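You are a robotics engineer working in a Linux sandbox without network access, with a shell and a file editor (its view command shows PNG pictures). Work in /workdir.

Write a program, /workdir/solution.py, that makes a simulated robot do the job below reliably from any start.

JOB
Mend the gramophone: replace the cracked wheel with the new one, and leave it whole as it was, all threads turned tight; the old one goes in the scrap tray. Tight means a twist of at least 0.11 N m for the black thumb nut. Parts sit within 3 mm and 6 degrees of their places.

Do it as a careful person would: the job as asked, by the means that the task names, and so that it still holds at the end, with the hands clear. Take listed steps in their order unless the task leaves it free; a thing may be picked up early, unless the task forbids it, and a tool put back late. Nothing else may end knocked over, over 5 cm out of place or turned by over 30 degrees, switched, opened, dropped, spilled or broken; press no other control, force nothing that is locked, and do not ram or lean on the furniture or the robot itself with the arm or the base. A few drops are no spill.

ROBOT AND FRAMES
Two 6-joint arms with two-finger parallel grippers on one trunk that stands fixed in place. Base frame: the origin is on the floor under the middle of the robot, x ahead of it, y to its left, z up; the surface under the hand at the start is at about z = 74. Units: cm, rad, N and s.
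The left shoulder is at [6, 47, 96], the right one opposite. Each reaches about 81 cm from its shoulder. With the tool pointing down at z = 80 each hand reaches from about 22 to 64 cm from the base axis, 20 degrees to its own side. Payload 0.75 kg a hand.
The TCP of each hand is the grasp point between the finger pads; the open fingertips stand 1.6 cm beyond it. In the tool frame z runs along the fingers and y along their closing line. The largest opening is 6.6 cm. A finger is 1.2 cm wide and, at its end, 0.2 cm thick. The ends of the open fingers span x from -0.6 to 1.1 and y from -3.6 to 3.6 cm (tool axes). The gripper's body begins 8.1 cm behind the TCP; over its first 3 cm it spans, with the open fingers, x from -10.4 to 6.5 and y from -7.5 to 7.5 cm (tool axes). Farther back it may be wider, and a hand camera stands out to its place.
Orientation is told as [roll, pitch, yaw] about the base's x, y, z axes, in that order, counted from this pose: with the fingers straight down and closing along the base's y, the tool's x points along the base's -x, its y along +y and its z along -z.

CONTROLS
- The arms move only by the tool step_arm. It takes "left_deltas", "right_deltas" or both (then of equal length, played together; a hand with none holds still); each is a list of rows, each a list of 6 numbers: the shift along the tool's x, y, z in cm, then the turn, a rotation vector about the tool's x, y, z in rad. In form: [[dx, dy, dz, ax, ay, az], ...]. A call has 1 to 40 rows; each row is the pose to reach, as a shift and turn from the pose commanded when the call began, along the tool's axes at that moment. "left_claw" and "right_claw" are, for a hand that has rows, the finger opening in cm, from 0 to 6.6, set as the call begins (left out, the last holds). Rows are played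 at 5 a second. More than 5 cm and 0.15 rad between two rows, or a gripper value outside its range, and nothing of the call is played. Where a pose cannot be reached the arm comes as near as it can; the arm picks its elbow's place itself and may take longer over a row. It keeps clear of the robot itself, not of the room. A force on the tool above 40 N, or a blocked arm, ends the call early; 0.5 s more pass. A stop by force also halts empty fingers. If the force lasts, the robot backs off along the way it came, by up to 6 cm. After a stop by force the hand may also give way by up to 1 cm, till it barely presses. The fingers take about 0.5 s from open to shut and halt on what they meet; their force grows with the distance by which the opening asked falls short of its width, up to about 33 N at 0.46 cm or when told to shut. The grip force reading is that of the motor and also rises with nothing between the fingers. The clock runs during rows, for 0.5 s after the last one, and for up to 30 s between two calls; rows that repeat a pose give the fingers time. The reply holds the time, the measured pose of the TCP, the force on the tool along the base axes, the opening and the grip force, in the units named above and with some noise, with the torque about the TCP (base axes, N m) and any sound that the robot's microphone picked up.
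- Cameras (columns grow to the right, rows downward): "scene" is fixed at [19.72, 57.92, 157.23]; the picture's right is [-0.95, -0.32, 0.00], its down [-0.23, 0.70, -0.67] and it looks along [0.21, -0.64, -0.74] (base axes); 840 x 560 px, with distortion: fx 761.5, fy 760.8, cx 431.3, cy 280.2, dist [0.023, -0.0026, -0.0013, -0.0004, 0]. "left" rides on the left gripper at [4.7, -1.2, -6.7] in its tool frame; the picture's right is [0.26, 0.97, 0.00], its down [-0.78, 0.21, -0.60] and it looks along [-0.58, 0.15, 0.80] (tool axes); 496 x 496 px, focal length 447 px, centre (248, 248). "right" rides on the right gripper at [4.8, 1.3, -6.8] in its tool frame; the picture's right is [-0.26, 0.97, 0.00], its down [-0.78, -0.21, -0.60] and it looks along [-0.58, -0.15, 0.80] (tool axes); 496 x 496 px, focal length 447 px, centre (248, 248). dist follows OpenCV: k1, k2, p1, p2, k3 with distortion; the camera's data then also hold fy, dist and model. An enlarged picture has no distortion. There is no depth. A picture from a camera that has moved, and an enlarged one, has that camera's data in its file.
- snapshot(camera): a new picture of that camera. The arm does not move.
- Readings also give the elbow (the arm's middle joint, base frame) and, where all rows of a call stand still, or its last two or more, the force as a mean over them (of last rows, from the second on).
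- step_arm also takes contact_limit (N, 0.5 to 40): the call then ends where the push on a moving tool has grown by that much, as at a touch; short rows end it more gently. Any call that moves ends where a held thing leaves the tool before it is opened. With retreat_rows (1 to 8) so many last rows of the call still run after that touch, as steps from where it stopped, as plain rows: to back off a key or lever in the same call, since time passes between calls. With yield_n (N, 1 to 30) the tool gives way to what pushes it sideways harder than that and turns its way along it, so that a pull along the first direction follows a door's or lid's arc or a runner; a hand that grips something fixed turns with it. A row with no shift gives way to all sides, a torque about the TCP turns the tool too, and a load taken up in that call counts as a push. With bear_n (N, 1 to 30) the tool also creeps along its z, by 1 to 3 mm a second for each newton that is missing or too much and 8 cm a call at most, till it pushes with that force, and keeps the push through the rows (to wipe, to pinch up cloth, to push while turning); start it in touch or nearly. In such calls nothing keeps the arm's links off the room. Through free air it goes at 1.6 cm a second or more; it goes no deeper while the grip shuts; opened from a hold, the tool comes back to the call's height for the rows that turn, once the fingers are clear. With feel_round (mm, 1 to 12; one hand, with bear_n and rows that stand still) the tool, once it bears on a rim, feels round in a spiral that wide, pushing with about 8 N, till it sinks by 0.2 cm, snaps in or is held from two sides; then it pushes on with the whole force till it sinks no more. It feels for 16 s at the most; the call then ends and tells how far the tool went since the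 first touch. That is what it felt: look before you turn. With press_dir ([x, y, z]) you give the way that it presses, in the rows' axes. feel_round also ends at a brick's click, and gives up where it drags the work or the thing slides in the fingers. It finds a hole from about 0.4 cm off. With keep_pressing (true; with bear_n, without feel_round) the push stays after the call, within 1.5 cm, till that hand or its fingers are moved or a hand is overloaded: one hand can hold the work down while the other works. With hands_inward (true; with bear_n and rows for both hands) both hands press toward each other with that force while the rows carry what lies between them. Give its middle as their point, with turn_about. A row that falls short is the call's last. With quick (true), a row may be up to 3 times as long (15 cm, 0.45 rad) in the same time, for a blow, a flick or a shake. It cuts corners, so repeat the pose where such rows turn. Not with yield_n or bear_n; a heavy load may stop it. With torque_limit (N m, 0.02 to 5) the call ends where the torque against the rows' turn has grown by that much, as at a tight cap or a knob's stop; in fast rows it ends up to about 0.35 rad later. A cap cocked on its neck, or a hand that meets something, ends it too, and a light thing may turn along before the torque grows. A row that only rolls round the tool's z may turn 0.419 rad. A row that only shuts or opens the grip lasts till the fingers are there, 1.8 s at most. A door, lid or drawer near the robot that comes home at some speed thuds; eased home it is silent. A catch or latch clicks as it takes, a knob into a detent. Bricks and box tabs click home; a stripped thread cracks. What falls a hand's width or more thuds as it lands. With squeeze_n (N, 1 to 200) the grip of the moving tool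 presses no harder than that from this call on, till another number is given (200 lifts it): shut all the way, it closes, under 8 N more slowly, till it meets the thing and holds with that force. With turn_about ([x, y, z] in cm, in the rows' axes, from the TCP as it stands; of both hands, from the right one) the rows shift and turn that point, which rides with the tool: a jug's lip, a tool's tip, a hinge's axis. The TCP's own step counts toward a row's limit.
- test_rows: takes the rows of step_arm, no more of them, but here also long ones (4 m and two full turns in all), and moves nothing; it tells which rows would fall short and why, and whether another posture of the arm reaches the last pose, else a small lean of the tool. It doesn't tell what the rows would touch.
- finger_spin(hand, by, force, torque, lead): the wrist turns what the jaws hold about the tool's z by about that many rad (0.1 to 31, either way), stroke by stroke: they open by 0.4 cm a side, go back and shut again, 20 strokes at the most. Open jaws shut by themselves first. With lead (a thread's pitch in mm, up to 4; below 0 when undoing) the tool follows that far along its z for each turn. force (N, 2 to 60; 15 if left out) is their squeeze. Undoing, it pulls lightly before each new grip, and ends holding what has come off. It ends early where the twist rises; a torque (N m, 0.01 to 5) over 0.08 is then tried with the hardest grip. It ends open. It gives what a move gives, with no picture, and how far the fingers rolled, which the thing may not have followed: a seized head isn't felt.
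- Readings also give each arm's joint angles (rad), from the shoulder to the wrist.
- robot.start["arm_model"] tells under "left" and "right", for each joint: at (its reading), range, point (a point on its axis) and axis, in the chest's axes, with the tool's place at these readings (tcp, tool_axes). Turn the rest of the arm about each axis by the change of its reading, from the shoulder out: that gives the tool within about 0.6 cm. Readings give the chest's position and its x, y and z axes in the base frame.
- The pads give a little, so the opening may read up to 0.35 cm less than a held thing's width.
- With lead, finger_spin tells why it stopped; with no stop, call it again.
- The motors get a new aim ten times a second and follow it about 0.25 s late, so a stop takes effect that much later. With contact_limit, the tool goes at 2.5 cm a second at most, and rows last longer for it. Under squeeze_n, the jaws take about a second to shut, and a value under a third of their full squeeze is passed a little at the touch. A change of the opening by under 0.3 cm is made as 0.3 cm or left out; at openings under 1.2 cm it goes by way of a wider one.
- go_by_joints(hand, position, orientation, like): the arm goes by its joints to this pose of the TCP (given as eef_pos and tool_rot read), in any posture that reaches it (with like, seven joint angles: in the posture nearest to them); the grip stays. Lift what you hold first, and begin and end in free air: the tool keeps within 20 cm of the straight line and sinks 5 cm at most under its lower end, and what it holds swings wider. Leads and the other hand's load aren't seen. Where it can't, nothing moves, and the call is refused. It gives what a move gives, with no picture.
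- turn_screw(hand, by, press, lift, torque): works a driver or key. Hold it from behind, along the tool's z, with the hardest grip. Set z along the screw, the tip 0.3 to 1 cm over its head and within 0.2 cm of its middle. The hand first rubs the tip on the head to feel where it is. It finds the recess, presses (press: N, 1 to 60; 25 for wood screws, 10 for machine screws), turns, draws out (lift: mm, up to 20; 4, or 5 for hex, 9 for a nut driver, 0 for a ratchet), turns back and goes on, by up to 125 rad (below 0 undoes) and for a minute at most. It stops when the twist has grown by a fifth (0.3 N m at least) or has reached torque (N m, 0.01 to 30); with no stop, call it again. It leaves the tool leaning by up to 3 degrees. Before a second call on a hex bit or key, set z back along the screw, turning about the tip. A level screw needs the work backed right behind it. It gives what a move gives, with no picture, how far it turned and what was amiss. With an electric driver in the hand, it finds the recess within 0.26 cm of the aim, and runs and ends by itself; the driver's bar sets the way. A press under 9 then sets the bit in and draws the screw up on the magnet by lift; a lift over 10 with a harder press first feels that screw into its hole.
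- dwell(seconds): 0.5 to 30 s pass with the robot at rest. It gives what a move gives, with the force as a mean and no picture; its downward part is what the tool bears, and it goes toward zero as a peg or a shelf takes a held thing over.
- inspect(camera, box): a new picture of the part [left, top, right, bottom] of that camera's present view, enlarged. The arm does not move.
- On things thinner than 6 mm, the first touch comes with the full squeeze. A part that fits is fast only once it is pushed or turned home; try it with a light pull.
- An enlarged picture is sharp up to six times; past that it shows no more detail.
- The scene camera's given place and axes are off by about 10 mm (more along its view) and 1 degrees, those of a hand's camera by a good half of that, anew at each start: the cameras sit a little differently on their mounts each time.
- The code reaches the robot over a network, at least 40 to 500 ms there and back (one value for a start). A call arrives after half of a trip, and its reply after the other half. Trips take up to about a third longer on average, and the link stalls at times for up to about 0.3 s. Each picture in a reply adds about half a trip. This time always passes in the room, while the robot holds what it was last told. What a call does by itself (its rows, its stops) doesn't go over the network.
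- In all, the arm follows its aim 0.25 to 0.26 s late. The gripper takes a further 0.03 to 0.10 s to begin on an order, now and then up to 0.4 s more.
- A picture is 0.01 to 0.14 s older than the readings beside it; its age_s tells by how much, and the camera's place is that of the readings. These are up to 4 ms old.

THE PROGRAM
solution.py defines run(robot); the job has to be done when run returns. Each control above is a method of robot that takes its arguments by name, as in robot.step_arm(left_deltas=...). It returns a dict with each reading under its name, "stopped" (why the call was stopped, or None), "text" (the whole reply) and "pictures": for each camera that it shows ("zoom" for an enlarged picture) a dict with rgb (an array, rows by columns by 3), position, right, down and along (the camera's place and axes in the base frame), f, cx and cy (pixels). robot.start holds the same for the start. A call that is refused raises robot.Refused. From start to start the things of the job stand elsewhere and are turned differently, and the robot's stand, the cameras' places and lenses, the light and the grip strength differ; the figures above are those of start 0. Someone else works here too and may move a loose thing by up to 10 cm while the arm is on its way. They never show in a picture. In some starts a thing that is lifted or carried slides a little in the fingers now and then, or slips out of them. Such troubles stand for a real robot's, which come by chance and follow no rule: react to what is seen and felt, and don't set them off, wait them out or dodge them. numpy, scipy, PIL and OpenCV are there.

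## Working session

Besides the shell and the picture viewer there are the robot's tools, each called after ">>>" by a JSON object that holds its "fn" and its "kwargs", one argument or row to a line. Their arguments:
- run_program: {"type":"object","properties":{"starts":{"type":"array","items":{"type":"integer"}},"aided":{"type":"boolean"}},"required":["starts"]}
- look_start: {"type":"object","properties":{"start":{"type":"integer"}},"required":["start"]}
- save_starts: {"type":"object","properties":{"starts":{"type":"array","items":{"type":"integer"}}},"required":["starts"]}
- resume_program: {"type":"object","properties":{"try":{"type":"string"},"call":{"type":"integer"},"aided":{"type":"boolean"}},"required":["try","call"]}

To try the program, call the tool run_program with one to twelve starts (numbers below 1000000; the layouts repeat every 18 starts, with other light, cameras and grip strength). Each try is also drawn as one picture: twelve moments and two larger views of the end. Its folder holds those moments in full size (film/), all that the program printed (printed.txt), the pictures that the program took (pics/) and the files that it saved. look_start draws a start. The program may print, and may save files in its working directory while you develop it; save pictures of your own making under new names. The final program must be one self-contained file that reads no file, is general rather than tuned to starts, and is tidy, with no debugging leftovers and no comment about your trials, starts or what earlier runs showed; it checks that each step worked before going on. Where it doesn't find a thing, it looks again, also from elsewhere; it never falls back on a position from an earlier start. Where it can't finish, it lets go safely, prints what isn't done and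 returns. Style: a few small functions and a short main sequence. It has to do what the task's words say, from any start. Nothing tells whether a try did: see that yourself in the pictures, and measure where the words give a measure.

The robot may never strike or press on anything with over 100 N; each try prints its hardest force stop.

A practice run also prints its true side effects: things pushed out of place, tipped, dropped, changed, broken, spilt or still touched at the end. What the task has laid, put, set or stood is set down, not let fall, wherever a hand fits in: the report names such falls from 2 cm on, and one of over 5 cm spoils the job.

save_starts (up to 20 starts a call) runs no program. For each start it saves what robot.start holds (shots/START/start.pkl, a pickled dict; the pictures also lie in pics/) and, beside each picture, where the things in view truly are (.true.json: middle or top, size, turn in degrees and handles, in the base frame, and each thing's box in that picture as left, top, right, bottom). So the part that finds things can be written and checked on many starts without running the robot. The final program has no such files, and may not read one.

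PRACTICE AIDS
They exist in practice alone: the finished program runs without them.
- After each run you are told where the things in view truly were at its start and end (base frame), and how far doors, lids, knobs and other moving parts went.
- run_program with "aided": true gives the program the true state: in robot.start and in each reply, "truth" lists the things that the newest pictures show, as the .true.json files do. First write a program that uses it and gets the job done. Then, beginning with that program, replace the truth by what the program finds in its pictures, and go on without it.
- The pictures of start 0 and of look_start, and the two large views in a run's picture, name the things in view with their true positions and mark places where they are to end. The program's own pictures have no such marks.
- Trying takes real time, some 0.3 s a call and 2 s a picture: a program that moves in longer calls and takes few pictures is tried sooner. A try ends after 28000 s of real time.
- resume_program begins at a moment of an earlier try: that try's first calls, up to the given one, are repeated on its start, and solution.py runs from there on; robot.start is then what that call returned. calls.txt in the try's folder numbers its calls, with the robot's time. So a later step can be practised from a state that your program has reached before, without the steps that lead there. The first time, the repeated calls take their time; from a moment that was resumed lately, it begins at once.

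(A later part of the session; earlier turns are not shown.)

>>> {"fn": "resume_program", "kwargs": {
  "try": "013_start12",
  "call": 150,
  "aided": true
}}

```text
start 12: the program ran to its end; ended at 222 s after 13 calls; force stops 0; side effects: gram keeper is still touched; picture: runs/014_start12/film.png
truly, at the start (base frame, cm): new wheel middle [34.2, -11.2, 75.2], turned -18.0 degrees; gramophone platter middle [43.5, 10.5, 82.6], turned -90.0 degrees; brass spacer middle [43.5, 10.5, 85.2], turned -90.0 degrees; black thumb nut middle [43.5, 10.5, 86.7], turned -90.0 degrees; scrap tray inside top [48.4, -18.4, 74.4], turned -100.0 degrees; spares board middle [33.5, -17.0, 74.4], turned -89.0 degrees; red portable gramophone middle [43.5, 8.0, 80.4], turned -90.0 degrees; scrap tray middle [48.4, -18.4, 75.5], turned -100.0 degrees
truly, at the end (base frame, cm): new wheel middle [34.2, -11.2, 75.2], turned -18.0 degrees; gramophone platter middle [45.3, 32.7, 76.0], turned -91.0 degrees; white retaining cap middle [39.9, 14.5, 82.0], turned -92.0 degrees; cracked wheel middle [39.9, 14.5, 80.8], turned -87.0 degrees; scrap tray inside top [48.4, -18.4, 74.4], turned -100.0 degrees; red portable gramophone middle [43.7, 8.1, 80.4], turned -91.0 degrees; gramophone leaflet middle [69.7, 14.5, 87.3], turned -100.0 degrees; spares board middle [33.5, -17.0, 74.4], turned -89.0 degrees; scrap tray middle [48.4, -18.4, 75.5], turned -100.0 degrees
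0.026, -0.834] [4.0, -1.8, -25.7] [0.01, -0.05, 0.03] 1.37 32.9 []
   T white retaining cap [39.7, 14.4, 82.0] [1.5, 1.5, 1.2] -91.0 1 [81.4, 82.6]
   T red portable gramophone [43.5, 8.1, 80.4] [27.0, 22.0, 12.8] -90.0 0 [74.0, 86.8]
   R 215.2 None [39.78, 14.26, 83.4] [-0.049, -0.03, -0.836] [5.2, -3.6, -25.8] [0.07, 0.05, 0.05] 1.37 32.8 []
   T white retaining cap [39.9, 14.4, 82.2] [1.5, 1.5, 1.2] -91.0 0 [81.5, 82.8]
   T red portable gramophone [43.6, 8.0, 80.5] [27.0, 22.0, 12.8] -91.0 1 [74.0, 87.0]
   R 216.3 stopped in row 3 (left hand): the arm was blocked; the commanded pose is now the measured one [39.82, 14.39, 83.17] [-0.051, -0.029, -0.836] [0.2, 0.0, -4.5] [-0.06, -0.08, -0.02] 1.37 33.1 ['stops so far: 1', 'stopped in row 3 (left hand): the arm was blocked; the commanded pose is now the measured one']
   T white retaining cap [39.9, 14.5, 82.0] [1.5, 1.5, 1.2] -92.0 0 [81.3, 82.6]
   T red portable gramophone [43.7, 8.1, 80.4] [27.0, 22.0, 12.8] -91.0 0 [74.0, 86.7]
   R 217.5 None [39.81, 14.39, 83.17] [-0.051, -0.028, -0.836] [2.3, -3.3, -5.6] [-0.01, 0.01, -0.02] 1.37 33.1 ['stops so far: 1']
   T white retaining cap [39.9, 14.5, 82.0] [1.5, 1.5, 1.2] -92.0 0 [81.3, 82.6]
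   T red portable gramophone [43.7, 8.1, 80.4] [27.0, 22.0, 12.8] -91.0 0 [74.0, 86.7]
   R 218.7 None [39.81, 14.39, 83.18] [-0.051, -0.029, -0.836] [1.4, -0.8, -6.6] [-0.08, -0.15, 0.04] 1.37 32.6 ['stops so far: 1']
   T white retaining cap [39.9, 14.5, 82.0] [1.5, 1.5, 1.2] -92.0 0 [81.3, 82.6]
   T red portable gramophone [43.7, 8.1, 80.4] [27.0, 22.0, 12.8] -91.0 0 [74.0, 86.7]
   R 219.8 None [39.81, 14.39, 83.18] [-0.051, -0.028, -0.836] [2.1, -2.7, -6.8] [-0.02, -0.1, 0.05] 1.37 32.5 ['stops so far: 1']
   T white retaining cap [39.9, 14.5, 82.0] [1.5, 1.5, 1.2] -92.0 0 [81.3, 82.6]
   T red portable gramophone [43.7, 8.1, 80.4] [27.0, 22.0, 12.8] -91.0 0 [74.0, 86.7]
   R 221.0 None [39.81, 14.39, 83.19] [-0.052, -0.028, -0.834] [1.3, -1.6, -10.7] [-0.06, -0.18, 0.03] 1.37 33.2 ['stops so far: 1']
   T white retaining cap [39.9, 14.5, 82.0] [1.5, 1.5, 1.2] -92.0 0 [81.3, 82.6]
   T red portable gramophone [43.7, 8.1, 80.4] [27.0, 22.0, 12.8] -91.0 0 [74.0, 86.7]
   R 222.2 None [39.81, 14.4, 83.19] [-0.052, -0.028, -0.834] [0.5, -1.2, -17.0] [-0.16, -0.2, 0.01] 1.37 32.8 ['stops so far: 1']
   T white retaining cap [39.9, 14.5, 82.0] [1.5, 1.5, 1.2] -92.0 0 [81.3, 82.6]
   T red portable gramophone [43.7, 8.1, 80.4] [27.0, 22.0, 12.8] -91.0 0 [74.0, 86.8]
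```

```bash
cd /workdir && ls && ls dev runs && cat dev/base.py && cat dev/proto.py && cat solution.py
```

```text
dev
pics
runs
shots
solution.py
start0
dev:
V.pkl
__pycache__
a1.py
a2.py
a3.py
a4.py
base.py
mont.py
plot.py
proto.py
vis.py

runs:
002_start1
003_start12
004_start12
005_start1
005_start12
006_start12
007_start12
008_start12
009_start1
009_start12
009_start5
010_start1
010_start12
010_start5
011_start12
012_start12
013_start12
014_start12
import numpy as np, pickle, time
from scipy.spatial.transform import Rotation as Rot
np.set_printoptions(precision=3,suppress=True,linewidth=160)
R0=np.diag([-1.,1,-1])
def ori(roll=0,pitch=0,yaw=0): return Rot.from_euler('xyz',[roll,pitch,yaw]).as_matrix()@R0
class Log:
    """wraps robot; stores every call"""
    def __init__(s,robot):
        s.r=robot; s.start=robot.start; s.Refused=robot.Refused; s.f=open('log.pkl','wb'); s.last=robot.start; s.n=0
        pickle.dump(('start',{},robot.start),s.f)
    def __getattr__(s,name):
        def call(**k):
            out=getattr(s.r,name)(**k); s.n+=1
            pickle.dump((name,k,out),s.f); s.f.flush()
            if 'left_eef_pos' in out: s.last=out
            return out
        return call
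def load(run):
    import glob
    f=open(glob.glob(f'/workdir/runs/{run}'+('' if '_' in run else '*')+'/log.pkl')[0],'rb'); L=[]
    while True:
        try: L.append(pickle.load(f))
        except EOFError: return L
def pose(r,h): return np.array(r[h+'_eef_pos']),ori(*r[h+'_tool_rot'])
def move(rb,h,p,R,speed=3.,hold=0,**k):
    p0,Rc=pose(rb.last,h)
    d=Rc.T@(np.array(p)-p0); w=Rot.from_matrix(Rc.T@R).as_rotvec()
    n=int(min(40-hold,max(1,np.ceil(np.linalg.norm(d)/speed),np.ceil(np.linalg.norm(w)/0.12))))
    rows=[list(map(float,np.r_[d,w]*(i+1)/n)) for i in range(n)]
    rows+=[rows[-1]]*hold
    return rb.step_arm(**{h+'_deltas':rows},**k)
def claw(rb,h,w,**k): return rb.step_arm(**{h+'_deltas':[[0]*6],h+'_claw':w},**k)
def err(rb,h,p,R):
    p0,Rc=pose(rb.last,h); return np.r_[p0-p,np.degrees(Rot.from_matrix(Rc@R.T).as_rotvec())]
class Kin:
    def __init__(s,m):
        idx=[0,1,3,4,5,6]
        s.at=np.array(m['at'])[idx]; s.pt=np.array(m['point'])[idx]+[0,0,96]; s.ax=np.array(m['axis'])[idx]
        s.ax/=np.linalg.norm(s.ax,axis=1)[:,None]
        s.tcp=np.array(m['tcp'])+[0,0,96]; s.R=Rot.from_matrix(np.array(m['tool_axes']).T).as_matrix()
    def fk(s,q):
        R=np.eye(3); t=np.zeros(3); P=[];A=[]
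        for i in range(6):
            P.append(R@s.pt[i]+t); A.append(R@s.ax[i])
            r=Rot.from_rotvec(s.ax[i]*(q[i]-s.at[i])).as_matrix()
            t=t+R@(s.pt[i]-r@s.pt[i]); R=R@r
        p=R@s.tcp+t; A=np.array(A)
        return p,R@s.R,np.vstack([np.cross(A,p-np.array(P)).T,A.T])
    def ik(s,p,R,q):
        q=np.array(q,float)
        for _ in range(30):
            p0,Rc,J=s.fk(q); e=np.r_[p-p0,Rot.from_matrix(R@Rc.T).as_rotvec()]
            dq=np.linalg.solve(J,e); q+=dq*min(1,.3/np.abs(dq).max())
            if np.abs(dq).max()<1e-7: break
        return q
def qof(r,h): return np.array(r[h+'_joint angles'])[[0,1,3,4,5,6]]
from vis import *
S=np.array([43.5,10.5,0]); Z=np.array([0,0,1.])
def rvec(R): return Rot.from_matrix(R).as_rotvec()
class Hand:
    def __init__(s,rb,side,D=(0,0,0),shift=(0,0,0)):
        s.rb=rb; s.side=side; s.D=rv(np.radians(D)); s.shift=np.array(shift,float); s.sh=np.array([6,47 if side=='left' else -47,96.])
    def rd(s,k): return s.rb.last[s.side+'_'+k]
    @property
    def p(s): return np.array(s.rd('eef_pos'))+s.shift
    @property
    def R(s): return s.D@ori(*s.rd('tool_rot'))
    def step(s,d=(0,0,0),w=(0,0,0),speed=3.,claw=None,hold=0,**k):
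        Rc=rv(-.025*unit(np.cross(Z,s.p-s.sh)))@ori(*s.rd('tool_rot'))
        row=np.r_[Rc.T@np.array(d,float),w]
        pure=np.abs(row[[0,1,3,4]]).max()<1e-9
        n=int(min(40-hold,max(1,np.ceil(np.linalg.norm(d)/speed),np.ceil(np.linalg.norm(w)/(.4 if pure else .14)))))
        if claw is not None: k[s.side+'_claw']=claw
        r=s.rb.step_arm(**{s.side+'_deltas':[(row*min(1,(i+1)/n)).tolist() for i in range(n+hold)]},**k)
        if r['stopped']: print('STOP',r['stopped'])
        return r
    def move(s,p,R=None,**k): return s.step(p-s.p,(0,0,0) if R is None else rvec(s.R.T@R),**k)
    def go(s,p,R,tol=.3,**k):
        s.move(p,R,**k)
        for i in range(3):
            if np.linalg.norm(p-s.p)<tol: break
            s.step(.8*(p-s.p),.8*rvec(s.R.T@R))
        print(s.rb.n,'go',p,s.p-p,np.degrees(rvec(s.R@R.T)))
    def swing(s,e,dz=0,**k):
        e=np.r_[e[:2],0]; return s.step(e+dz*Z,s.R.T@np.cross(s.R[:,2],e)/20,**k)
    def down(s,p,tol=.07,n=6):
        if s.p[2]-p[2]>.8: s.swing(p-s.p,p[2]+.5-s.p[2],speed=.7)
        for i in range(n):
            e=p-s.p; print('     ',e)
            if np.hypot(*e[:2])<tol and e[2]>-.1: break
            s.swing(.8*e,min(0,e[2]) if e[2]<-.05 else 0,speed=.3)
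        print(s.rb.n,'down',p,s.p-p,np.degrees(s.R[:2,2]),s.rd('force'))
def truth(rb,*names,cam='scene'):
    r=rb.snapshot(camera=cam) if cam else rb.last; out={}
    for t in r['truth']:
        for n in names:
            if n in t['name']: print('   T',t['name'],t.get('centre'),t.get('size'),t.get('yaw'),t.get('tilt'),t.get('foot_top_z')); out[n]=t
    return out
def say(r,h='left'):
    std=('t','left_','right_','chest','left joints','right joints')
    print('   R',r['t'],r['stopped'],r[h+'_eef_pos'],r[h+'_tool_rot'],r[h+'_force'],r[h+'_ft_torque'],r[h+'_width'],r[h+'_grasp_force'],[l for l in r['text'].split('\n') if not l.startswith(std[1:]) and not l.startswith('t:')])
def zoom(rb,P,half=45,cam='scene'):
    v=View(pickle.load(open('/workdir/shots/12/start.pkl','rb'))['pictures']['scene']); u=v.proj(np.array(P,float))
    return rb.inspect(camera=cam,box=[int(u[0]-half),int(u[1]-half),int(u[0]+half),int(u[1]+half)])
def left(rb): return Hand(rb,'left',(3.2,-1,-3.8),(.12,.15,0))
def kstep(s,p,R,speed=1.5,K=(5,11,4),**kw):
    d=p-s.p; w=rvec(s.R.T@R); Rr=ori(*s.rd('tool_rot'))
    wrist=s.p-20*Rr[:,2]; dw=d-20*((Rr@rv(w))[:,2]-Rr[:,2])
    side=unit(np.cross(Z,wrist-s.sh)); axes=np.array([Z,side,side]); piv=np.array([s.sh,s.sh,s.rd('elbow')])
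    dq=np.linalg.solve(np.cross(axes,wrist-piv).T,dw); k=np.array(K)*1e-3*np.clip(dq/[.002,.004,.008],-1,1)
    Rc=rv(-.025*side)@Rr
    kick=np.r_[Rc.T@(np.cross(axes,s.p-piv).T@k),Rc.T@(axes.T@k)]
    row=np.r_[Rc.T@d,w]; n=int(max(np.ceil(np.linalg.norm(d)/speed+1e-6),np.ceil(np.linalg.norm(w)/.12)))
    rows=[row*(i+1)/n+kick for i in range(n)]+[row+kick]+[row]
    if 'claw' in kw: kw[s.side+'_claw']=kw.pop('claw')
    r=s.rb.step_arm(**{s.side+'_deltas':[r.tolist() for r in rows]},**kw)
    if r['stopped']: print('STOP',r['stopped'])
    return r
def settle(s,p,R,tol=.13,n=6,**kw):
    for i in range(n):
        kstep(s,p,R,**kw); e=p-s.p
        if np.hypot(*e[:2])<tol and abs(e[2])<tol*1.3: break
    print(s.rb.n,'settle',p,s.p-p,np.degrees(s.R[:2,2]),s.rd('force'),s.rd('width'),i)
def push(s,dz,tw=0,n=1,hold=2,**kw):
    Rr=ori(*s.rd('tool_rot')); side=unit(np.cross(Z,s.p-s.sh)); arm=s.p-np.array([s.sh,s.rd('elbow')])
    J=np.cross(side,arm); q=J[:,2]*[1,.6]; q*=dz/(q@J[:,2])
    Rc=rv(-.025*side)@Rr; rows=[]
    for i in range(n+hold):
        f=min(1,(i+1)/n); rows.append(np.r_[Rc.T@(q@J)*f,rvec(rv(Rc.T@side*q.sum()*f)@rv([0,0,tw*f]))].tolist())
    r=s.rb.step_arm(**{s.side+'_deltas':rows},**kw); say(r); return r
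import sys; sys.path.insert(0,'/workdir/dev')
from proto import *
def run(robot):
    rb=Log(robot); L=left(rb); L.shift=np.array([.0,.1,0]); A=ori(0,0,-.9); W=np.array([39.6,14.4,0])
    for i in range(12):
        push(L,.4); t=truth(rb,'cap','portable',cam=None)
        if t['cap']['centre'][2]>82.6 or L.rd('width')<1: break
    zoom(rb,W+[0,0,83])
```

```bash
cd /workdir && cat dev/vis.py && cat dev/a3.py && cat dev/mont.py
```

```text
from base import *
import cv2
from scipy.ndimage import map_coordinates, gaussian_filter, gaussian_filter1d
from scipy.optimize import least_squares
def unit(v): return v/np.linalg.norm(v,axis=-1,keepdims=True)
def rv(w): return Rot.from_rotvec(w).as_matrix()
class View:
    def __init__(s,d):
        s.rgb=d['rgb']; s.f,s.cx,s.cy=d['f'],d['cx']-.5,d['cy']-.5
        if 'dist' in d:
            K=np.array([[d['f'],0,s.cx],[0,d['fy'],s.cy],[0,0,1]]); K2=K.copy(); K2[1,1]=d['f']
            s.rgb=cv2.undistort(s.rgb,K,np.array(d['dist'],float),None,K2)
        s.p=np.array(d['position'],float); s.R=Rot.from_matrix(np.array([d['right'],d['down'],d['along']]).T).as_matrix()
        s.im=gaussian_filter(s.rgb.astype(np.float32),(.7,.7,0))
        r,g,b=np.moveaxis(s.im,2,0)
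        s.ch={'g':g,'lum':(r+g+b)/3,'red':r-g,'log':60*np.log(8+(r+g+b)/3),'yel':r-b}
    def proj(s,P,pose=None):
        p,R=pose or (s.p,s.R); c=(P-p)@R
        return c[...,:2]/np.maximum(c[...,2:],1e-3)*s.f+[s.cx,s.cy]
    def ray(s,uv):
        uv=np.asarray(uv,float); return np.concatenate([(uv-[s.cx,s.cy])/s.f,np.ones(uv.shape[:-1]+(1,))],-1)@s.R.T
    def at(s,uv,z):
        d=s.ray(uv); return s.p+d*((z-s.p[2])/d[...,2:])
    def samp(s,ch,uv): return map_coordinates(s.ch[ch],[uv[...,1],uv[...,0]],order=1,mode='nearest')
    def search(s,P,T,O,ch,sign,rng):
        uv=s.proj(P); t=unit(s.proj(P+.01*T)-uv); n=np.c_[t[:,1],-t[:,0]]
        n*=np.sign(np.sum(n*(s.proj(P+.01*O)-uv),1))[:,None]
        d=np.arange(-rng,rng+.1,.5)
        Q=uv[:,None]+d[None,:,None]*n[:,None]
        prof=sum(s.samp(ch,Q+k*t[:,None]) for k in (-2,0,2))/3
        g=sign*np.gradient(gaussian_filter1d(prof,1,axis=1),axis=1)*2
        i=np.argmax(g,1); ok=(i>0)&(i<len(d)-1); i=np.clip(i,1,len(d)-2); a=np.arange(len(i))
        y0,y1,y2=g[a,i-1],g[a,i],g[a,i+1]
        off=d[i]+.25*(y0-y2)/np.minimum(y0-2*y1+y2,-1e-6)
        q=uv+off[:,None]*n; H,W=s.rgb.shape[:2]
        ok&=(y1>3)&(q>3).all(1)&(q[:,0]<W-4)&(q[:,1]<H-4)
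        return ok,q,n
def circle(c,r,n=72):
    a=np.linspace(0,2*np.pi,n,endpoint=False); O=np.c_[np.cos(a),np.sin(a),0*a]
    return c+r*O,np.cross([0,0,1],O),O
def line(a,b,o,n=20):
    a,b=np.array(a,float),np.array(b,float); P=a+np.linspace(0,1,n)[:,None]*(b-a)
    return P,np.tile(unit(b-a),(n,1)),np.tile(np.array(o,float),(n,1))
def draw(v,sets,scale=2):
    im=cv2.resize(v.rgb,None,fx=scale,fy=scale,interpolation=cv2.INTER_CUBIC)
    for uv,col in sets:
        for u in uv:
            if np.abs(u).max()<5000: cv2.circle(im,tuple(int(round(x)) for x in ((u+.5)*scale-.5)*16),16,col,-1,cv2.LINE_AA,4)
    return im
from vis import *
import os,json
from mont import mont
G0=dict(hx=10.3,hy=12.8,zd=79.8,th=.2,rm=8.15,zm=83.1,zb=79.6,rb=.7)
def model(g,cam):
    E=[]; c=np.array([0,-2.5,0])
    for o,hw,hl,bw in (((1,0,0),g['hx'],g['hy'],11),((-1,0,0),g['hx'],g['hy'],11),((0,1,0),g['hy'],g['hx'],13.5),((0,-1,0),g['hy'],g['hx'],13.5)):
        o=np.array(o,float); t=np.cross([0,0,1],o); near=(cam-c)@o>hw
        m=c+o*hw+[0,0,g['zd']-g['th']*near]; L=(12 if o[0] else 9.5)
        E.append((*line(m-t*L,m+t*L,o),'g',-1))
        a=c+o*(bw-g['rb'])+[0,0,g['zb']-g['rb']]
        if (cam-c)@o<bw:
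            d=a-cam; n=unit(np.cross(t,d)); n*=np.sign(n@o); m2=a+g['rb']*n
            gap=(m2-m)@n
            if gap>.25: E.append((*line(m2-t*L,m2+t*L,n),'g',1))
            elif gap<.12: E.pop()
    E.append((*circle(np.array([0,0,g['zm']]),g['rm']),'log',1))
    return E
def coarse(v,pivot):
    best=None
    gx={c:(np.gradient(gaussian_filter(v.ch[c],2.5))) for c in('g','log')}
    E=model(G0,v.p); N=[]
    for P,T,O,ch,sg in E:
        uv=v.proj(P); t=unit(v.proj(P+.01*T)-uv); n=np.c_[t[:,1],-t[:,0]]; n*=np.sign(np.sum(n*(v.proj(P+.01*O)-uv),1))[:,None]; N.append(n*sg)
    a=np.radians(np.arange(-7,7.1,1))
    for w in np.stack(np.meshgrid(a,a,a[::2]),-1).reshape(-1,3):
        r=rv(w); po=(pivot+r@(v.p-pivot),r@v.R); s=0
        for (P,T,O,ch,sg),n in zip(E,N):
            uv=np.round(v.proj(P,po)).astype(int); ok=(uv>=0).all(1)&(uv<v.rgb.shape[1::-1]).all(1); u=uv[ok]
            s+=np.clip(gx[ch][1][u[:,1],u[:,0]]*n[ok,0]+gx[ch][0][u[:,1],u[:,0]]*n[ok,1],0,6).sum()
        if best is None or s>best[0]: best=(s,po)
    v.p,v.R=best[1]
def fit(v,g,rngs=(12,8,5,3,3)):
    for rng in rngs:
        M=[]
        for P,T,O,ch,sg in model(g,v.p):
            ok,q,n=v.search(P,T,O,ch,sg,rng); M.append((P[ok],q[ok],n[ok]))
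        P,q,n=[np.concatenate(x) for x in zip(*M)]
        f=lambda x: np.r_[np.sum((v.proj(P,(v.p+x[:3],rv(x[3:])@v.R))-q)*n,1),x[:3]*.5,x[3:]*15]
        s=least_squares(f,np.zeros(6),loss='cauchy',f_scale=rng/6)
        v.p=v.p+s.x[:3]; v.R=rv(s.x[3:])@v.R
    return np.abs(s.fun[:-6])
if __name__=='__main__':
    V=[]
    for name,k,r in load('004')[:66]:
        if 'left_eef_pos' in r: p,R=pose(r,'left')
        if name=='snapshot' and k['camera']=='left':
            v=View(r['pictures']['left']); v.p=v.p-[43.5,10.5,0]; v.tcp=p-[43.5,10.5,0]; v.Rt=R; v.p0,v.R0=v.p,v.R; coarse(v,v.tcp); V.append(v)
    for i in (0,1,2,5,7,12,14,15,17):
        v=View(pickle.load(open(f'../shots/{i}/start.pkl','rb'))['pictures']['scene'])
        c=[t for t in json.load(open(f'../shots/{i}/pics/000_scene.true.json'))['things'] if 'platter' in t['name']][0]['centre']
        v.p=v.p-[c[0],c[1],0]; v.tcp=v.p; v.Rt=np.eye(3); v.p0,v.R0=v.p,v.R; coarse(v,v.p); V.append(v)
    ims=[]
    for v in V:
        e=fit(v,G0); D=v.R@v.R0.T
        print(len(e),(e<1).sum(),np.median(e).round(2),np.degrees(Rot.from_matrix(D).as_rotvec()),v.p+D@(v.tcp-v.p0)-v.tcp)
        ims.append(draw(v,[(v.proj(E[0]),(0,255,0)) for E in model(G0,v.p)]))
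    pickle.dump(V,open('V.pkl','wb'))
    mont(ims,'../pics/m.png',5,400)
import sys,glob
from PIL import Image, ImageDraw
def mont(fs,out,cols=4,size=496):
    rows=(len(fs)+cols-1)//cols
    im=Image.new('RGB',(size*cols,size*rows))
    for j,f in enumerate(fs):
        a=Image.open(f).convert('RGB') if isinstance(f,str) else Image.fromarray(f)
        s=size/max(a.size); a=a.resize((int(a.size[0]*s),int(a.size[1]*s)),Image.LANCZOS)
        if isinstance(f,str): ImageDraw.Draw(a).text((3,3),f.split('/')[-1],fill=(255,0,255))
        im.paste(a,((j%cols)*size,(j//cols)*size))
    im.save(out)
if __name__=='__main__':
    mont(sys.argv[4:],sys.argv[1],int(sys.argv[2]),int(sys.argv[3]))
```

View /workdir/start0/pics/000_scene.png

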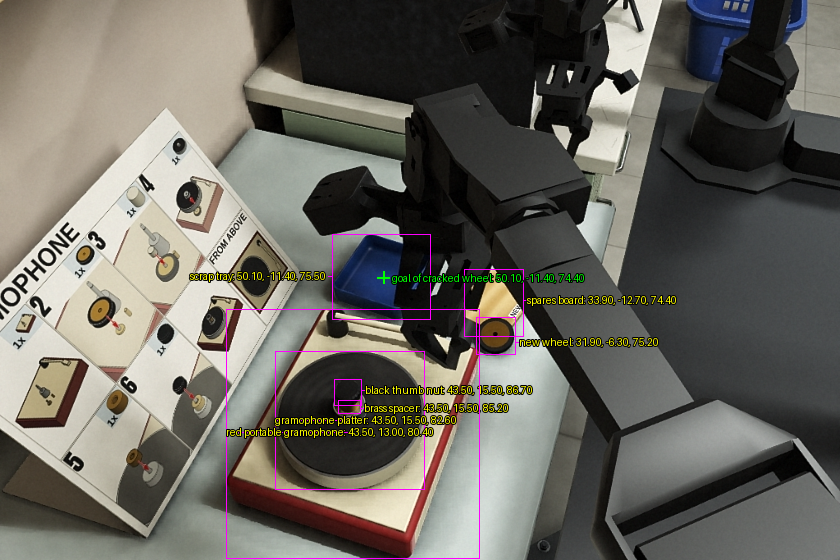

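```bash
cd /workdir && cat runs/014_start12/printed.txt | cut -c1-260 | head -60; ls runs/012_start12/pics runs/013_start12/pics runs/014_start12/pics; cat runs/012_start12/printed.txt | cut -c1-260 | head -80
```

```text
   R 209.3 None [39.55, 14.29, 83.21] [-0.052, -0.026, -0.834] [2.3, -1.1, -21.7] [0.07, 0.02, 0.01] 1.37 33.1 []
   T white retaining cap [39.6, 14.4, 82.0] [1.5, 1.5, 1.2] -91.0 1 [81.4, 82.6]
   T red portable gramophone [43.5, 8.1, 80.4] [27.0, 22.0, 12.8] -90.0 0 [74.0, 86.8]
   R 210.5 None [39.57, 14.31, 83.21] [-0.052, -0.026, -0.834] [2.5, -0.7, -22.7] [0.03, 0.15, 0.02] 1.37 33.0 []
   T white retaining cap [39.7, 14.4, 82.0] [1.5, 1.5, 1.2] -91.0 1 [81.4, 82.6]
   T red portable gramophone [43.5, 8.1, 80.4] [27.0, 22.0, 12.8] -90.0 0 [74.0, 86.8]
   R 211.7 None [39.57, 14.31, 83.21] [-0.052, -0.026, -0.834] [2.4, -2.4, -24.0] [0.04, 0.14, 0.03] 1.37 33.1 []
   T white retaining cap [39.7, 14.4, 82.0] [1.5, 1.5, 1.2] -91.0 1 [81.4, 82.6]
   T red portable gramophone [43.5, 8.1, 80.4] [27.0, 22.0, 12.8] -90.0 0 [74.0, 86.8]
   R 212.8 None [39.58, 14.3, 83.22] [-0.052, -0.026, -0.834] [3.4, -1.7, -24.9] [0.01, 0.04, -0.02] 1.37 33.1 []
   T white retaining cap [39.7, 14.4, 82.0] [1.5, 1.5, 1.2] -91.0 1 [81.4, 82.6]
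   T red portable gramophone [43.5, 8.1, 80.4] [27.0, 22.0, 12.8] -90.0 0 [74.0, 86.8]
   R 214.0 None [39.6, 14.29, 83.29] [-0.052, -0.026, -0.834] [4.0, -1.8, -25.7] [0.01, -0.05, 0.03] 1.37 32.9 []
   T white retaining cap [39.7, 14.4, 82.0] [1.5, 1.5, 1.2] -91.0 1 [81.4, 82.6]
   T red portable gramophone [43.5, 8.1, 80.4] [27.0, 22.0, 12.8] -90.0 0 [74.0, 86.8]
   R 215.2 None [39.78, 14.26, 83.4] [-0.049, -0.03, -0.836] [5.2, -3.6, -25.8] [0.07, 0.05, 0.05] 1.37 32.8 []
   T white retaining cap [39.9, 14.4, 82.2] [1.5, 1.5, 1.2] -91.0 0 [81.5, 82.8]
   T red portable gramophone [43.6, 8.0, 80.5] [27.0, 22.0, 12.8] -91.0 1 [74.0, 87.0]
   R 216.3 stopped in row 3 (left hand): the arm was blocked; the commanded pose is now the measured one [39.82, 14.39, 83.17] [-0.051, -0.029, -0.836] [0.2, 0.0, -4.5] [-0.06, -0.08, -0.02] 1.37 33.1 ['stops so far: 1', 'stopped in row 3 (left hand): the arm 
   T white retaining cap [39.9, 14.5, 82.0] [1.5, 1.5, 1.2] -92.0 0 [81.3, 82.6]
   T red portable gramophone [43.7, 8.1, 80.4] [27.0, 22.0, 12.8] -91.0 0 [74.0, 86.7]
   R 217.5 None [39.81, 14.39, 83.17] [-0.051, -0.028, -0.836] [2.3, -3.3, -5.6] [-0.01, 0.01, -0.02] 1.37 33.1 ['stops so far: 1']
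   T white retaining cap [39.9, 14.5, 82.0] [1.5, 1.5, 1.2] -92.0 0 [81.3, 82.6]
   T red portable gramophone [43.7, 8.1, 80.4] [27.0, 22.0, 12.8] -91.0 0 [74.0, 86.7]
   R 218.7 None [39.81, 14.39, 83.18] [-0.051, -0.029, -0.836] [1.4, -0.8, -6.6] [-0.08, -0.15, 0.04] 1.37 32.6 ['stops so far: 1']
   T white retaining cap [39.9, 14.5, 82.0] [1.5, 1.5, 1.2] -92.0 0 [81.3, 82.6]
   T red portable gramophone [43.7, 8.1, 80.4] [27.0, 22.0, 12.8] -91.0 0 [74.0, 86.7]
   R 219.8 None [39.81, 14.39, 83.18] [-0.051, -0.028, -0.836] [2.1, -2.7, -6.8] [-0.02, -0.1, 0.05] 1.37 32.5 ['stops so far: 1']
   T white retaining cap [39.9, 14.5, 82.0] [1.5, 1.5, 1.2] -92.0 0 [81.3, 82.6]
   T red portable gramophone [43.7, 8.1, 80.4] [27.0, 22.0, 12.8] -91.0 0 [74.0, 86.7]
   R 221.0 None [39.81, 14.39, 83.19] [-0.052, -0.028, -0.834] [1.3, -1.6, -10.7] [-0.06, -0.18, 0.03] 1.37 33.2 ['stops so far: 1']
   T white retaining cap [39.9, 14.5, 82.0] [1.5, 1.5, 1.2] -92.0 0 [81.3, 82.6]
   T red portable gramophone [43.7, 8.1, 80.4] [27.0, 22.0, 12.8] -91.0 0 [74.0, 86.7]
   R 222.2 None [39.81, 14.4, 83.19] [-0.052, -0.028, -0.834] [0.5, -1.2, -17.0] [-0.16, -0.2, 0.01] 1.37 32.8 ['stops so far: 1']
   T white retaining cap [39.9, 14.5, 82.0] [1.5, 1.5, 1.2] -92.0 0 [81.3, 82.6]
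   T red portable gramophone [43.7, 8.1, 80.4] [27.0, 22.0, 12.8] -91.0 0 [74.0, 86.8]
runs/012_start12/pics:
156_left.json
156_left.png
159_left.json
159_left.png
165_left.json
165_left.png
178_left.json
178_left.png
179_zoom.json
179_zoom.png
186_left.json
186_left.png
190_left.json
190_left.png
192_zoom.json
192_zoom.png
194_left.json
194_left.png
197_left.json
197_left.png
198_zoom.json
198_zoom.png
200_left.json
200_left.png
204_left.json
204_left.png

runs/014_start12/pics:
199_zoom.json
199_zoom.png
2 settle [39.6 14.4 87. ] [0.   0.14 0.1 ] [0.101 0.299] [-1.5, 2.6, -0.3] 2.94 1
7 settle [39.6 14.4 83.1] [-0.07  0.02  0.04] [-0.307  0.233] [-3.2, 3.4, 0.1] 2.94 3
   R 189.5 None [39.5, 14.27, 83.14] [-0.051, -0.025, -0.838] [-1.8, 2.0, 0.8] [0.06, 0.05, -0.01] 1.37 33.1 []
   R 190.7 None [39.49, 14.28, 83.14] [-0.051, -0.025, -0.838] [-1.4, 1.5, -0.4] [-0.02, -0.05, -0.05] 1.37 33.1 []
   T white retaining cap [39.6, 14.4, 81.9] [1.5, 1.5, 1.2] -90.0 0 [81.3, 82.6]
   T red portable gramophone [43.4, 8.1, 80.4] [27.0, 22.0, 12.8] -90.0 0 [74.0, 86.7]
   R 191.9 None [39.49, 14.28, 83.15] [-0.051, -0.025, -0.838] [-0.5, -1.3, -3.6] [-0.1, -0.14, -0.02] 1.37 33.0 []
   T white retaining cap [39.6, 14.4, 82.0] [1.5, 1.5, 1.2] -90.0 0 [81.3, 82.6]
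   T red portable gramophone [43.4, 8.1, 80.4] [27.0, 22.0, 12.8] -90.0 0 [74.0, 86.7]
   R 193.1 None [39.48, 14.28, 83.15] [-0.051, -0.025, -0.838] [0.5, -0.7, -7.2] [-0.13, -0.12, -0.01] 1.37 32.9 []
   T white retaining cap [39.6, 14.4, 82.0] [1.5, 1.5, 1.2] -90.0 0 [81.3, 82.6]
   T red portable gramophone [43.4, 8.1, 80.4] [27.0, 22.0, 12.8] -90.0 0 [74.0, 86.7]
   R 194.2 None [39.46, 14.27, 83.14] [-0.051, -0.023, -0.838] [2.0, -2.3, -13.2] [-0.19, -0.21, -0.02] 1.37 33.0 []
   T white retaining cap [39.6, 14.4, 82.0] [1.5, 1.5, 1.2] -89.0 0 [81.3, 82.6]
   T red portable gramophone [43.4, 8.1, 80.4] [27.0, 22.0, 12.8] -90.0 0 [74.0, 86.7]
   R 195.4 None [39.33, 14.33, 83.16] [-0.052, -0.018, -0.839] [1.3, -1.6, -14.9] [-0.22, -0.22, -0.01] 1.37 32.2 []
   T white retaining cap [39.5, 14.4, 82.0] [1.5, 1.5, 1.2] -88.0 0 [81.3, 82.6]
   T red portable gramophone [43.4, 8.1, 80.4] [27.0, 22.0, 12.8] -90.0 0 [74.0, 86.7]
   R 196.6 None [39.17, 14.4, 83.17] [-0.052, -0.009, -0.841] [1.4, -1.5, -15.8] [-0.2, -0.2, 0.0] 1.37 32.8 []
   T white retaining cap [39.3, 14.5, 82.0] [1.5, 1.5, 1.2] -88.0 0 [81.3, 82.6]
   T red portable gramophone [43.2, 8.2, 80.4] [27.0, 22.0, 12.8] -89.0 0 [74.0, 86.8]
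   R 197.7 None [39.07, 14.51, 83.16] [-0.054, -0.002, -0.843] [1.1, -2.0, -17.9] [-0.15, -0.14, -0.03] 1.37 33.0 []
   T white retaining cap [39.2, 14.6, 82.0] [1.5, 1.5, 1.2] -87.0 0 [81.3, 82.6]
   T red portable gramophone [43.1, 8.3, 80.4] [27.0, 22.0, 12.8] -89.0 0 [74.0, 86.8]
   R 198.9 None [38.91, 14.68, 83.2] [-0.056, 0.011, -0.843] [1.3, -0.8, -20.0] [-0.19, -0.16, -0.01] 1.37 32.8 []
   T white retaining cap [39.0, 14.8, 82.0] [1.5, 1.5, 1.2] -87.0 0 [81.3, 82.6]
   T red portable gramophone [43.0, 8.5, 80.4] [27.0, 22.0, 12.8] -89.0 0 [74.0, 86.8]
STOP stopped in row 4 (left hand): the held thing left the tool; the commanded pose is now the measured one
19 settle [39.6 14.4 87. ] [ 0.03 -0.04 -0.11] [ 0.05  -0.018] [3.4, -2.4, 0.3] 0.0 1
   T white retaining cap [39.0, 14.9, 81.9] [1.5, 1.5, 1.2] -86.0 0 [81.3, 82.5]
22 settle [36.5  4.5 86. ] [-0.23  0.36 -0.1 ] [-0.128  0.658] [-2.8, 3.6, 0.0] 0.0 0
24 settle [36.5  4.5 81.5] [ 0.15 -0.1   0.31] [ 0.327 -0.539] [2.8, -2.6, 6.9] 0.0 1
   T white retaining cap [39.0, 14.9, 81.9] [1.5, 1.5, 1.2] -86.0 0 [81.3, 82.5]
27 settle [36.5  4.5 87. ] [-0.01 -0.12  0.15] [ 0.079 -0.061] [4.2, -6.0, -0.4] 3.5 1
   T white retaining cap [39.0, 14.9, 81.9] [1.5, 1.5, 1.2] -86.0 0 [81.3, 82.5]
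30 settle [39.6 14.4 87. ] [-0.07 -0.02  0.31] [ 0.16  -0.354] [0.5, 0.2, 0.3] 6.61 1
32 settle [39.6 14.4 81.9] [ 0.09  0.04 -0.07] [0.156 0.299] [1.1, -0.4, -0.8] 6.61 0
   R 218.3 None [39.48, 14.14, 81.81] [-0.046, -0.028, -0.84] [-0.2, -2.0, -0.5] [-0.02, -0.03, -0.02] 4.9 33.0 []
   T cracked wheel [39.1, 14.9, 80.8] [5.1, 5.0, 1.0] -84.0 0 [80.3, 81.3]
37 settle [39.6 14.4 85. ] [ 0.15  0.09 -0.07] [-0.039 -0.173] [2.5, -1.4, -1.7] 4.87 1
   T cracked wheel [39.4, 15.1, 83.8] [5.1, 5.0, 1.0] -78.0 2 [83.2, 84.4]
40 settle [39.6 14.4 90. ] [-0.16 -0.15 -0.2 ] [-0.034  0.076] [-1.0, 1.6, -2.2] 4.87 0
   T cracked wheel [39.2, 14.9, 88.7] [5.1, 5.0, 1.0] -78.0 2 [88.1, 89.3]
43 settle [37.735 16.75  85.   ] [0.055 0.01  0.3  ] [ 0.233 -0.077] [1.5, -0.9, 0.8] 4.87 1
   T cracked wheel [37.5, 17.4, 84.2] [5.1, 5.0, 1.0] -79.0 2 [83.6, 84.8]
   T cracked wheel [37.5, 17.4, 84.2] [5.1, 5.0, 1.0] -79.0 2 [83.6, 84.8]
48 settle [39.89 13.76 84.5 ] [ 0.05  0.06 -0.13] [0.017 0.026] [4.4, -3.6, -1.3] 4.87 3
   T cracked wheel [39.6, 14.4, 83.2] [5.1, 5.0, 1.0] -78.0 2 [82.6, 83.8]
   R 234.5 None [40.16, 13.52, 83.75] [-0.047, -0.056, -0.827] [-6.3, 7.5, 24.9] [0.45, 0.37, -0.01] 4.87 32.4 []
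   T cracked wheel [39.8, 14.2, 82.7] [5.1, 5.0, 1.0] -78.0 2 [82.0, 83.3]
   T red portable gramophone [42.6, 9.1, 80.4] [27.0, 22.0, 12.8] -89.0 0 [74.0, 86.7]
53 settle [40.16 13.62 85.  ] [ 0.03 -0.01  0.04] [ 0.079 -0.061] [0.8, -0.6, -1.9] 4.87 3
   T cracked wheel [39.9, 14.2, 83.9] [5.1, 5.0, 1.0] -79.0 1 [83.4, 84.5]
56 settle [40.007 13.903 84.5  ] [ 0.043  0.007 -0.02 ] [0.098 0.1  ] [2.6, -1.7, -2.2] 4.87 2
   T cracked wheel [39.7, 14.5, 83.4] [5.1, 5.0, 1.0] -79.0 1 [82.8, 83.9]
   R 246.0 None [40.35, 13.44, 84.02] [-0.047, -0.064, -0.829] [-7.1, 7.9, 26.4] [0.47, 0.34, 0.04] 4.87 32.9 []
   T cracked wheel [39.9, 14.1, 82.9] [5.1, 5.0, 1.0] -79.0 9 [81.9, 84.0]
   T red portable gramophone [42.6, 9.1, 80.4] [27.0, 22.0, 12.8] -89.0 0 [74.0, 86.7]
61 settle [40.35 13.54 85.  ] [ 0.    0.07 -0.09] [-0.003  0.233] [-0.8, 1.5, -2.8] 4.87 3
   T cracked wheel [40.0, 14.3, 83.8] [5.1, 5.0, 1.0] -78.0 9 [82.8, 84.8]
63 settle [40.146 13.865 84.5  ] [-0.046  0.085 -0.02 ] [-0.153  0.048] [1.6, -1.6, -0.7] 4.87 1
   T cracked wheel [39.7, 14.6, 83.4] [5.1, 5.0, 1.0] -79.0 9 [82.4, 84.4]
   R 256.7 None [40.33, 13.64, 83.97] [-0.047, -0.059, -0.831] [-6.0, 7.1, 25.4] [0.45, 0.34, -0.02] 4.87 33.3 []
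   T cracked wheel [39.9, 14.4, 82.9] [5.1, 5.0, 1.0] -79.0 9 [81.8, 83.9]
   T red portable gramophone [42.6, 9.1, 80.4] [27.0, 22.0, 12.8] -89.0 0 [74.0, 86.7]
68 settle [40.33 13.74 85.  ] [ 0.16 -0.15  0.06] [ 0.184 -0.361] [4.0, -4.0, -2.0] 4.87 3
   T cracked wheel [40.1, 14.2, 83.8] [5.1, 5.0, 1.0] -78.0 13 [82.5, 85.0]
70 settle [40.264 14.008 84.5  ] [ 0.026 -0.008 -0.06 ] [0.15  0.016] [3.1, -3.9, -1.3] 4.87 1
   T cracked wheel [39.9, 14.6, 83.2] [5.1, 5.0, 1.0] -79.0 12 [82.0, 84.4]
   R 267.2 None [40.47, 13.76, 84.05] [-0.044, -0.061, -0.838] [-8.1, 8.0, 26.2] [0.42, 0.49, 0.01] 4.87 32.6 []
   T cracked wheel [40.1, 14.5, 82.9] [5.1, 5.0, 1.0] -79.0 9 [81.9, 83.9]
   T red portable gramophone [42.6, 9.1, 80.4] [27.0, 22.0, 12.8] -89.0 0 [74.0, 86.7]
75 settle [40.47 13.86 85.  ] [-0.03 -0.06 -0.17] [-0.155  0.247] [2.2, -1.1, -1.2] 4.87 3ls: cannot access 'runs/013_start12/pics': No such file or directory
```

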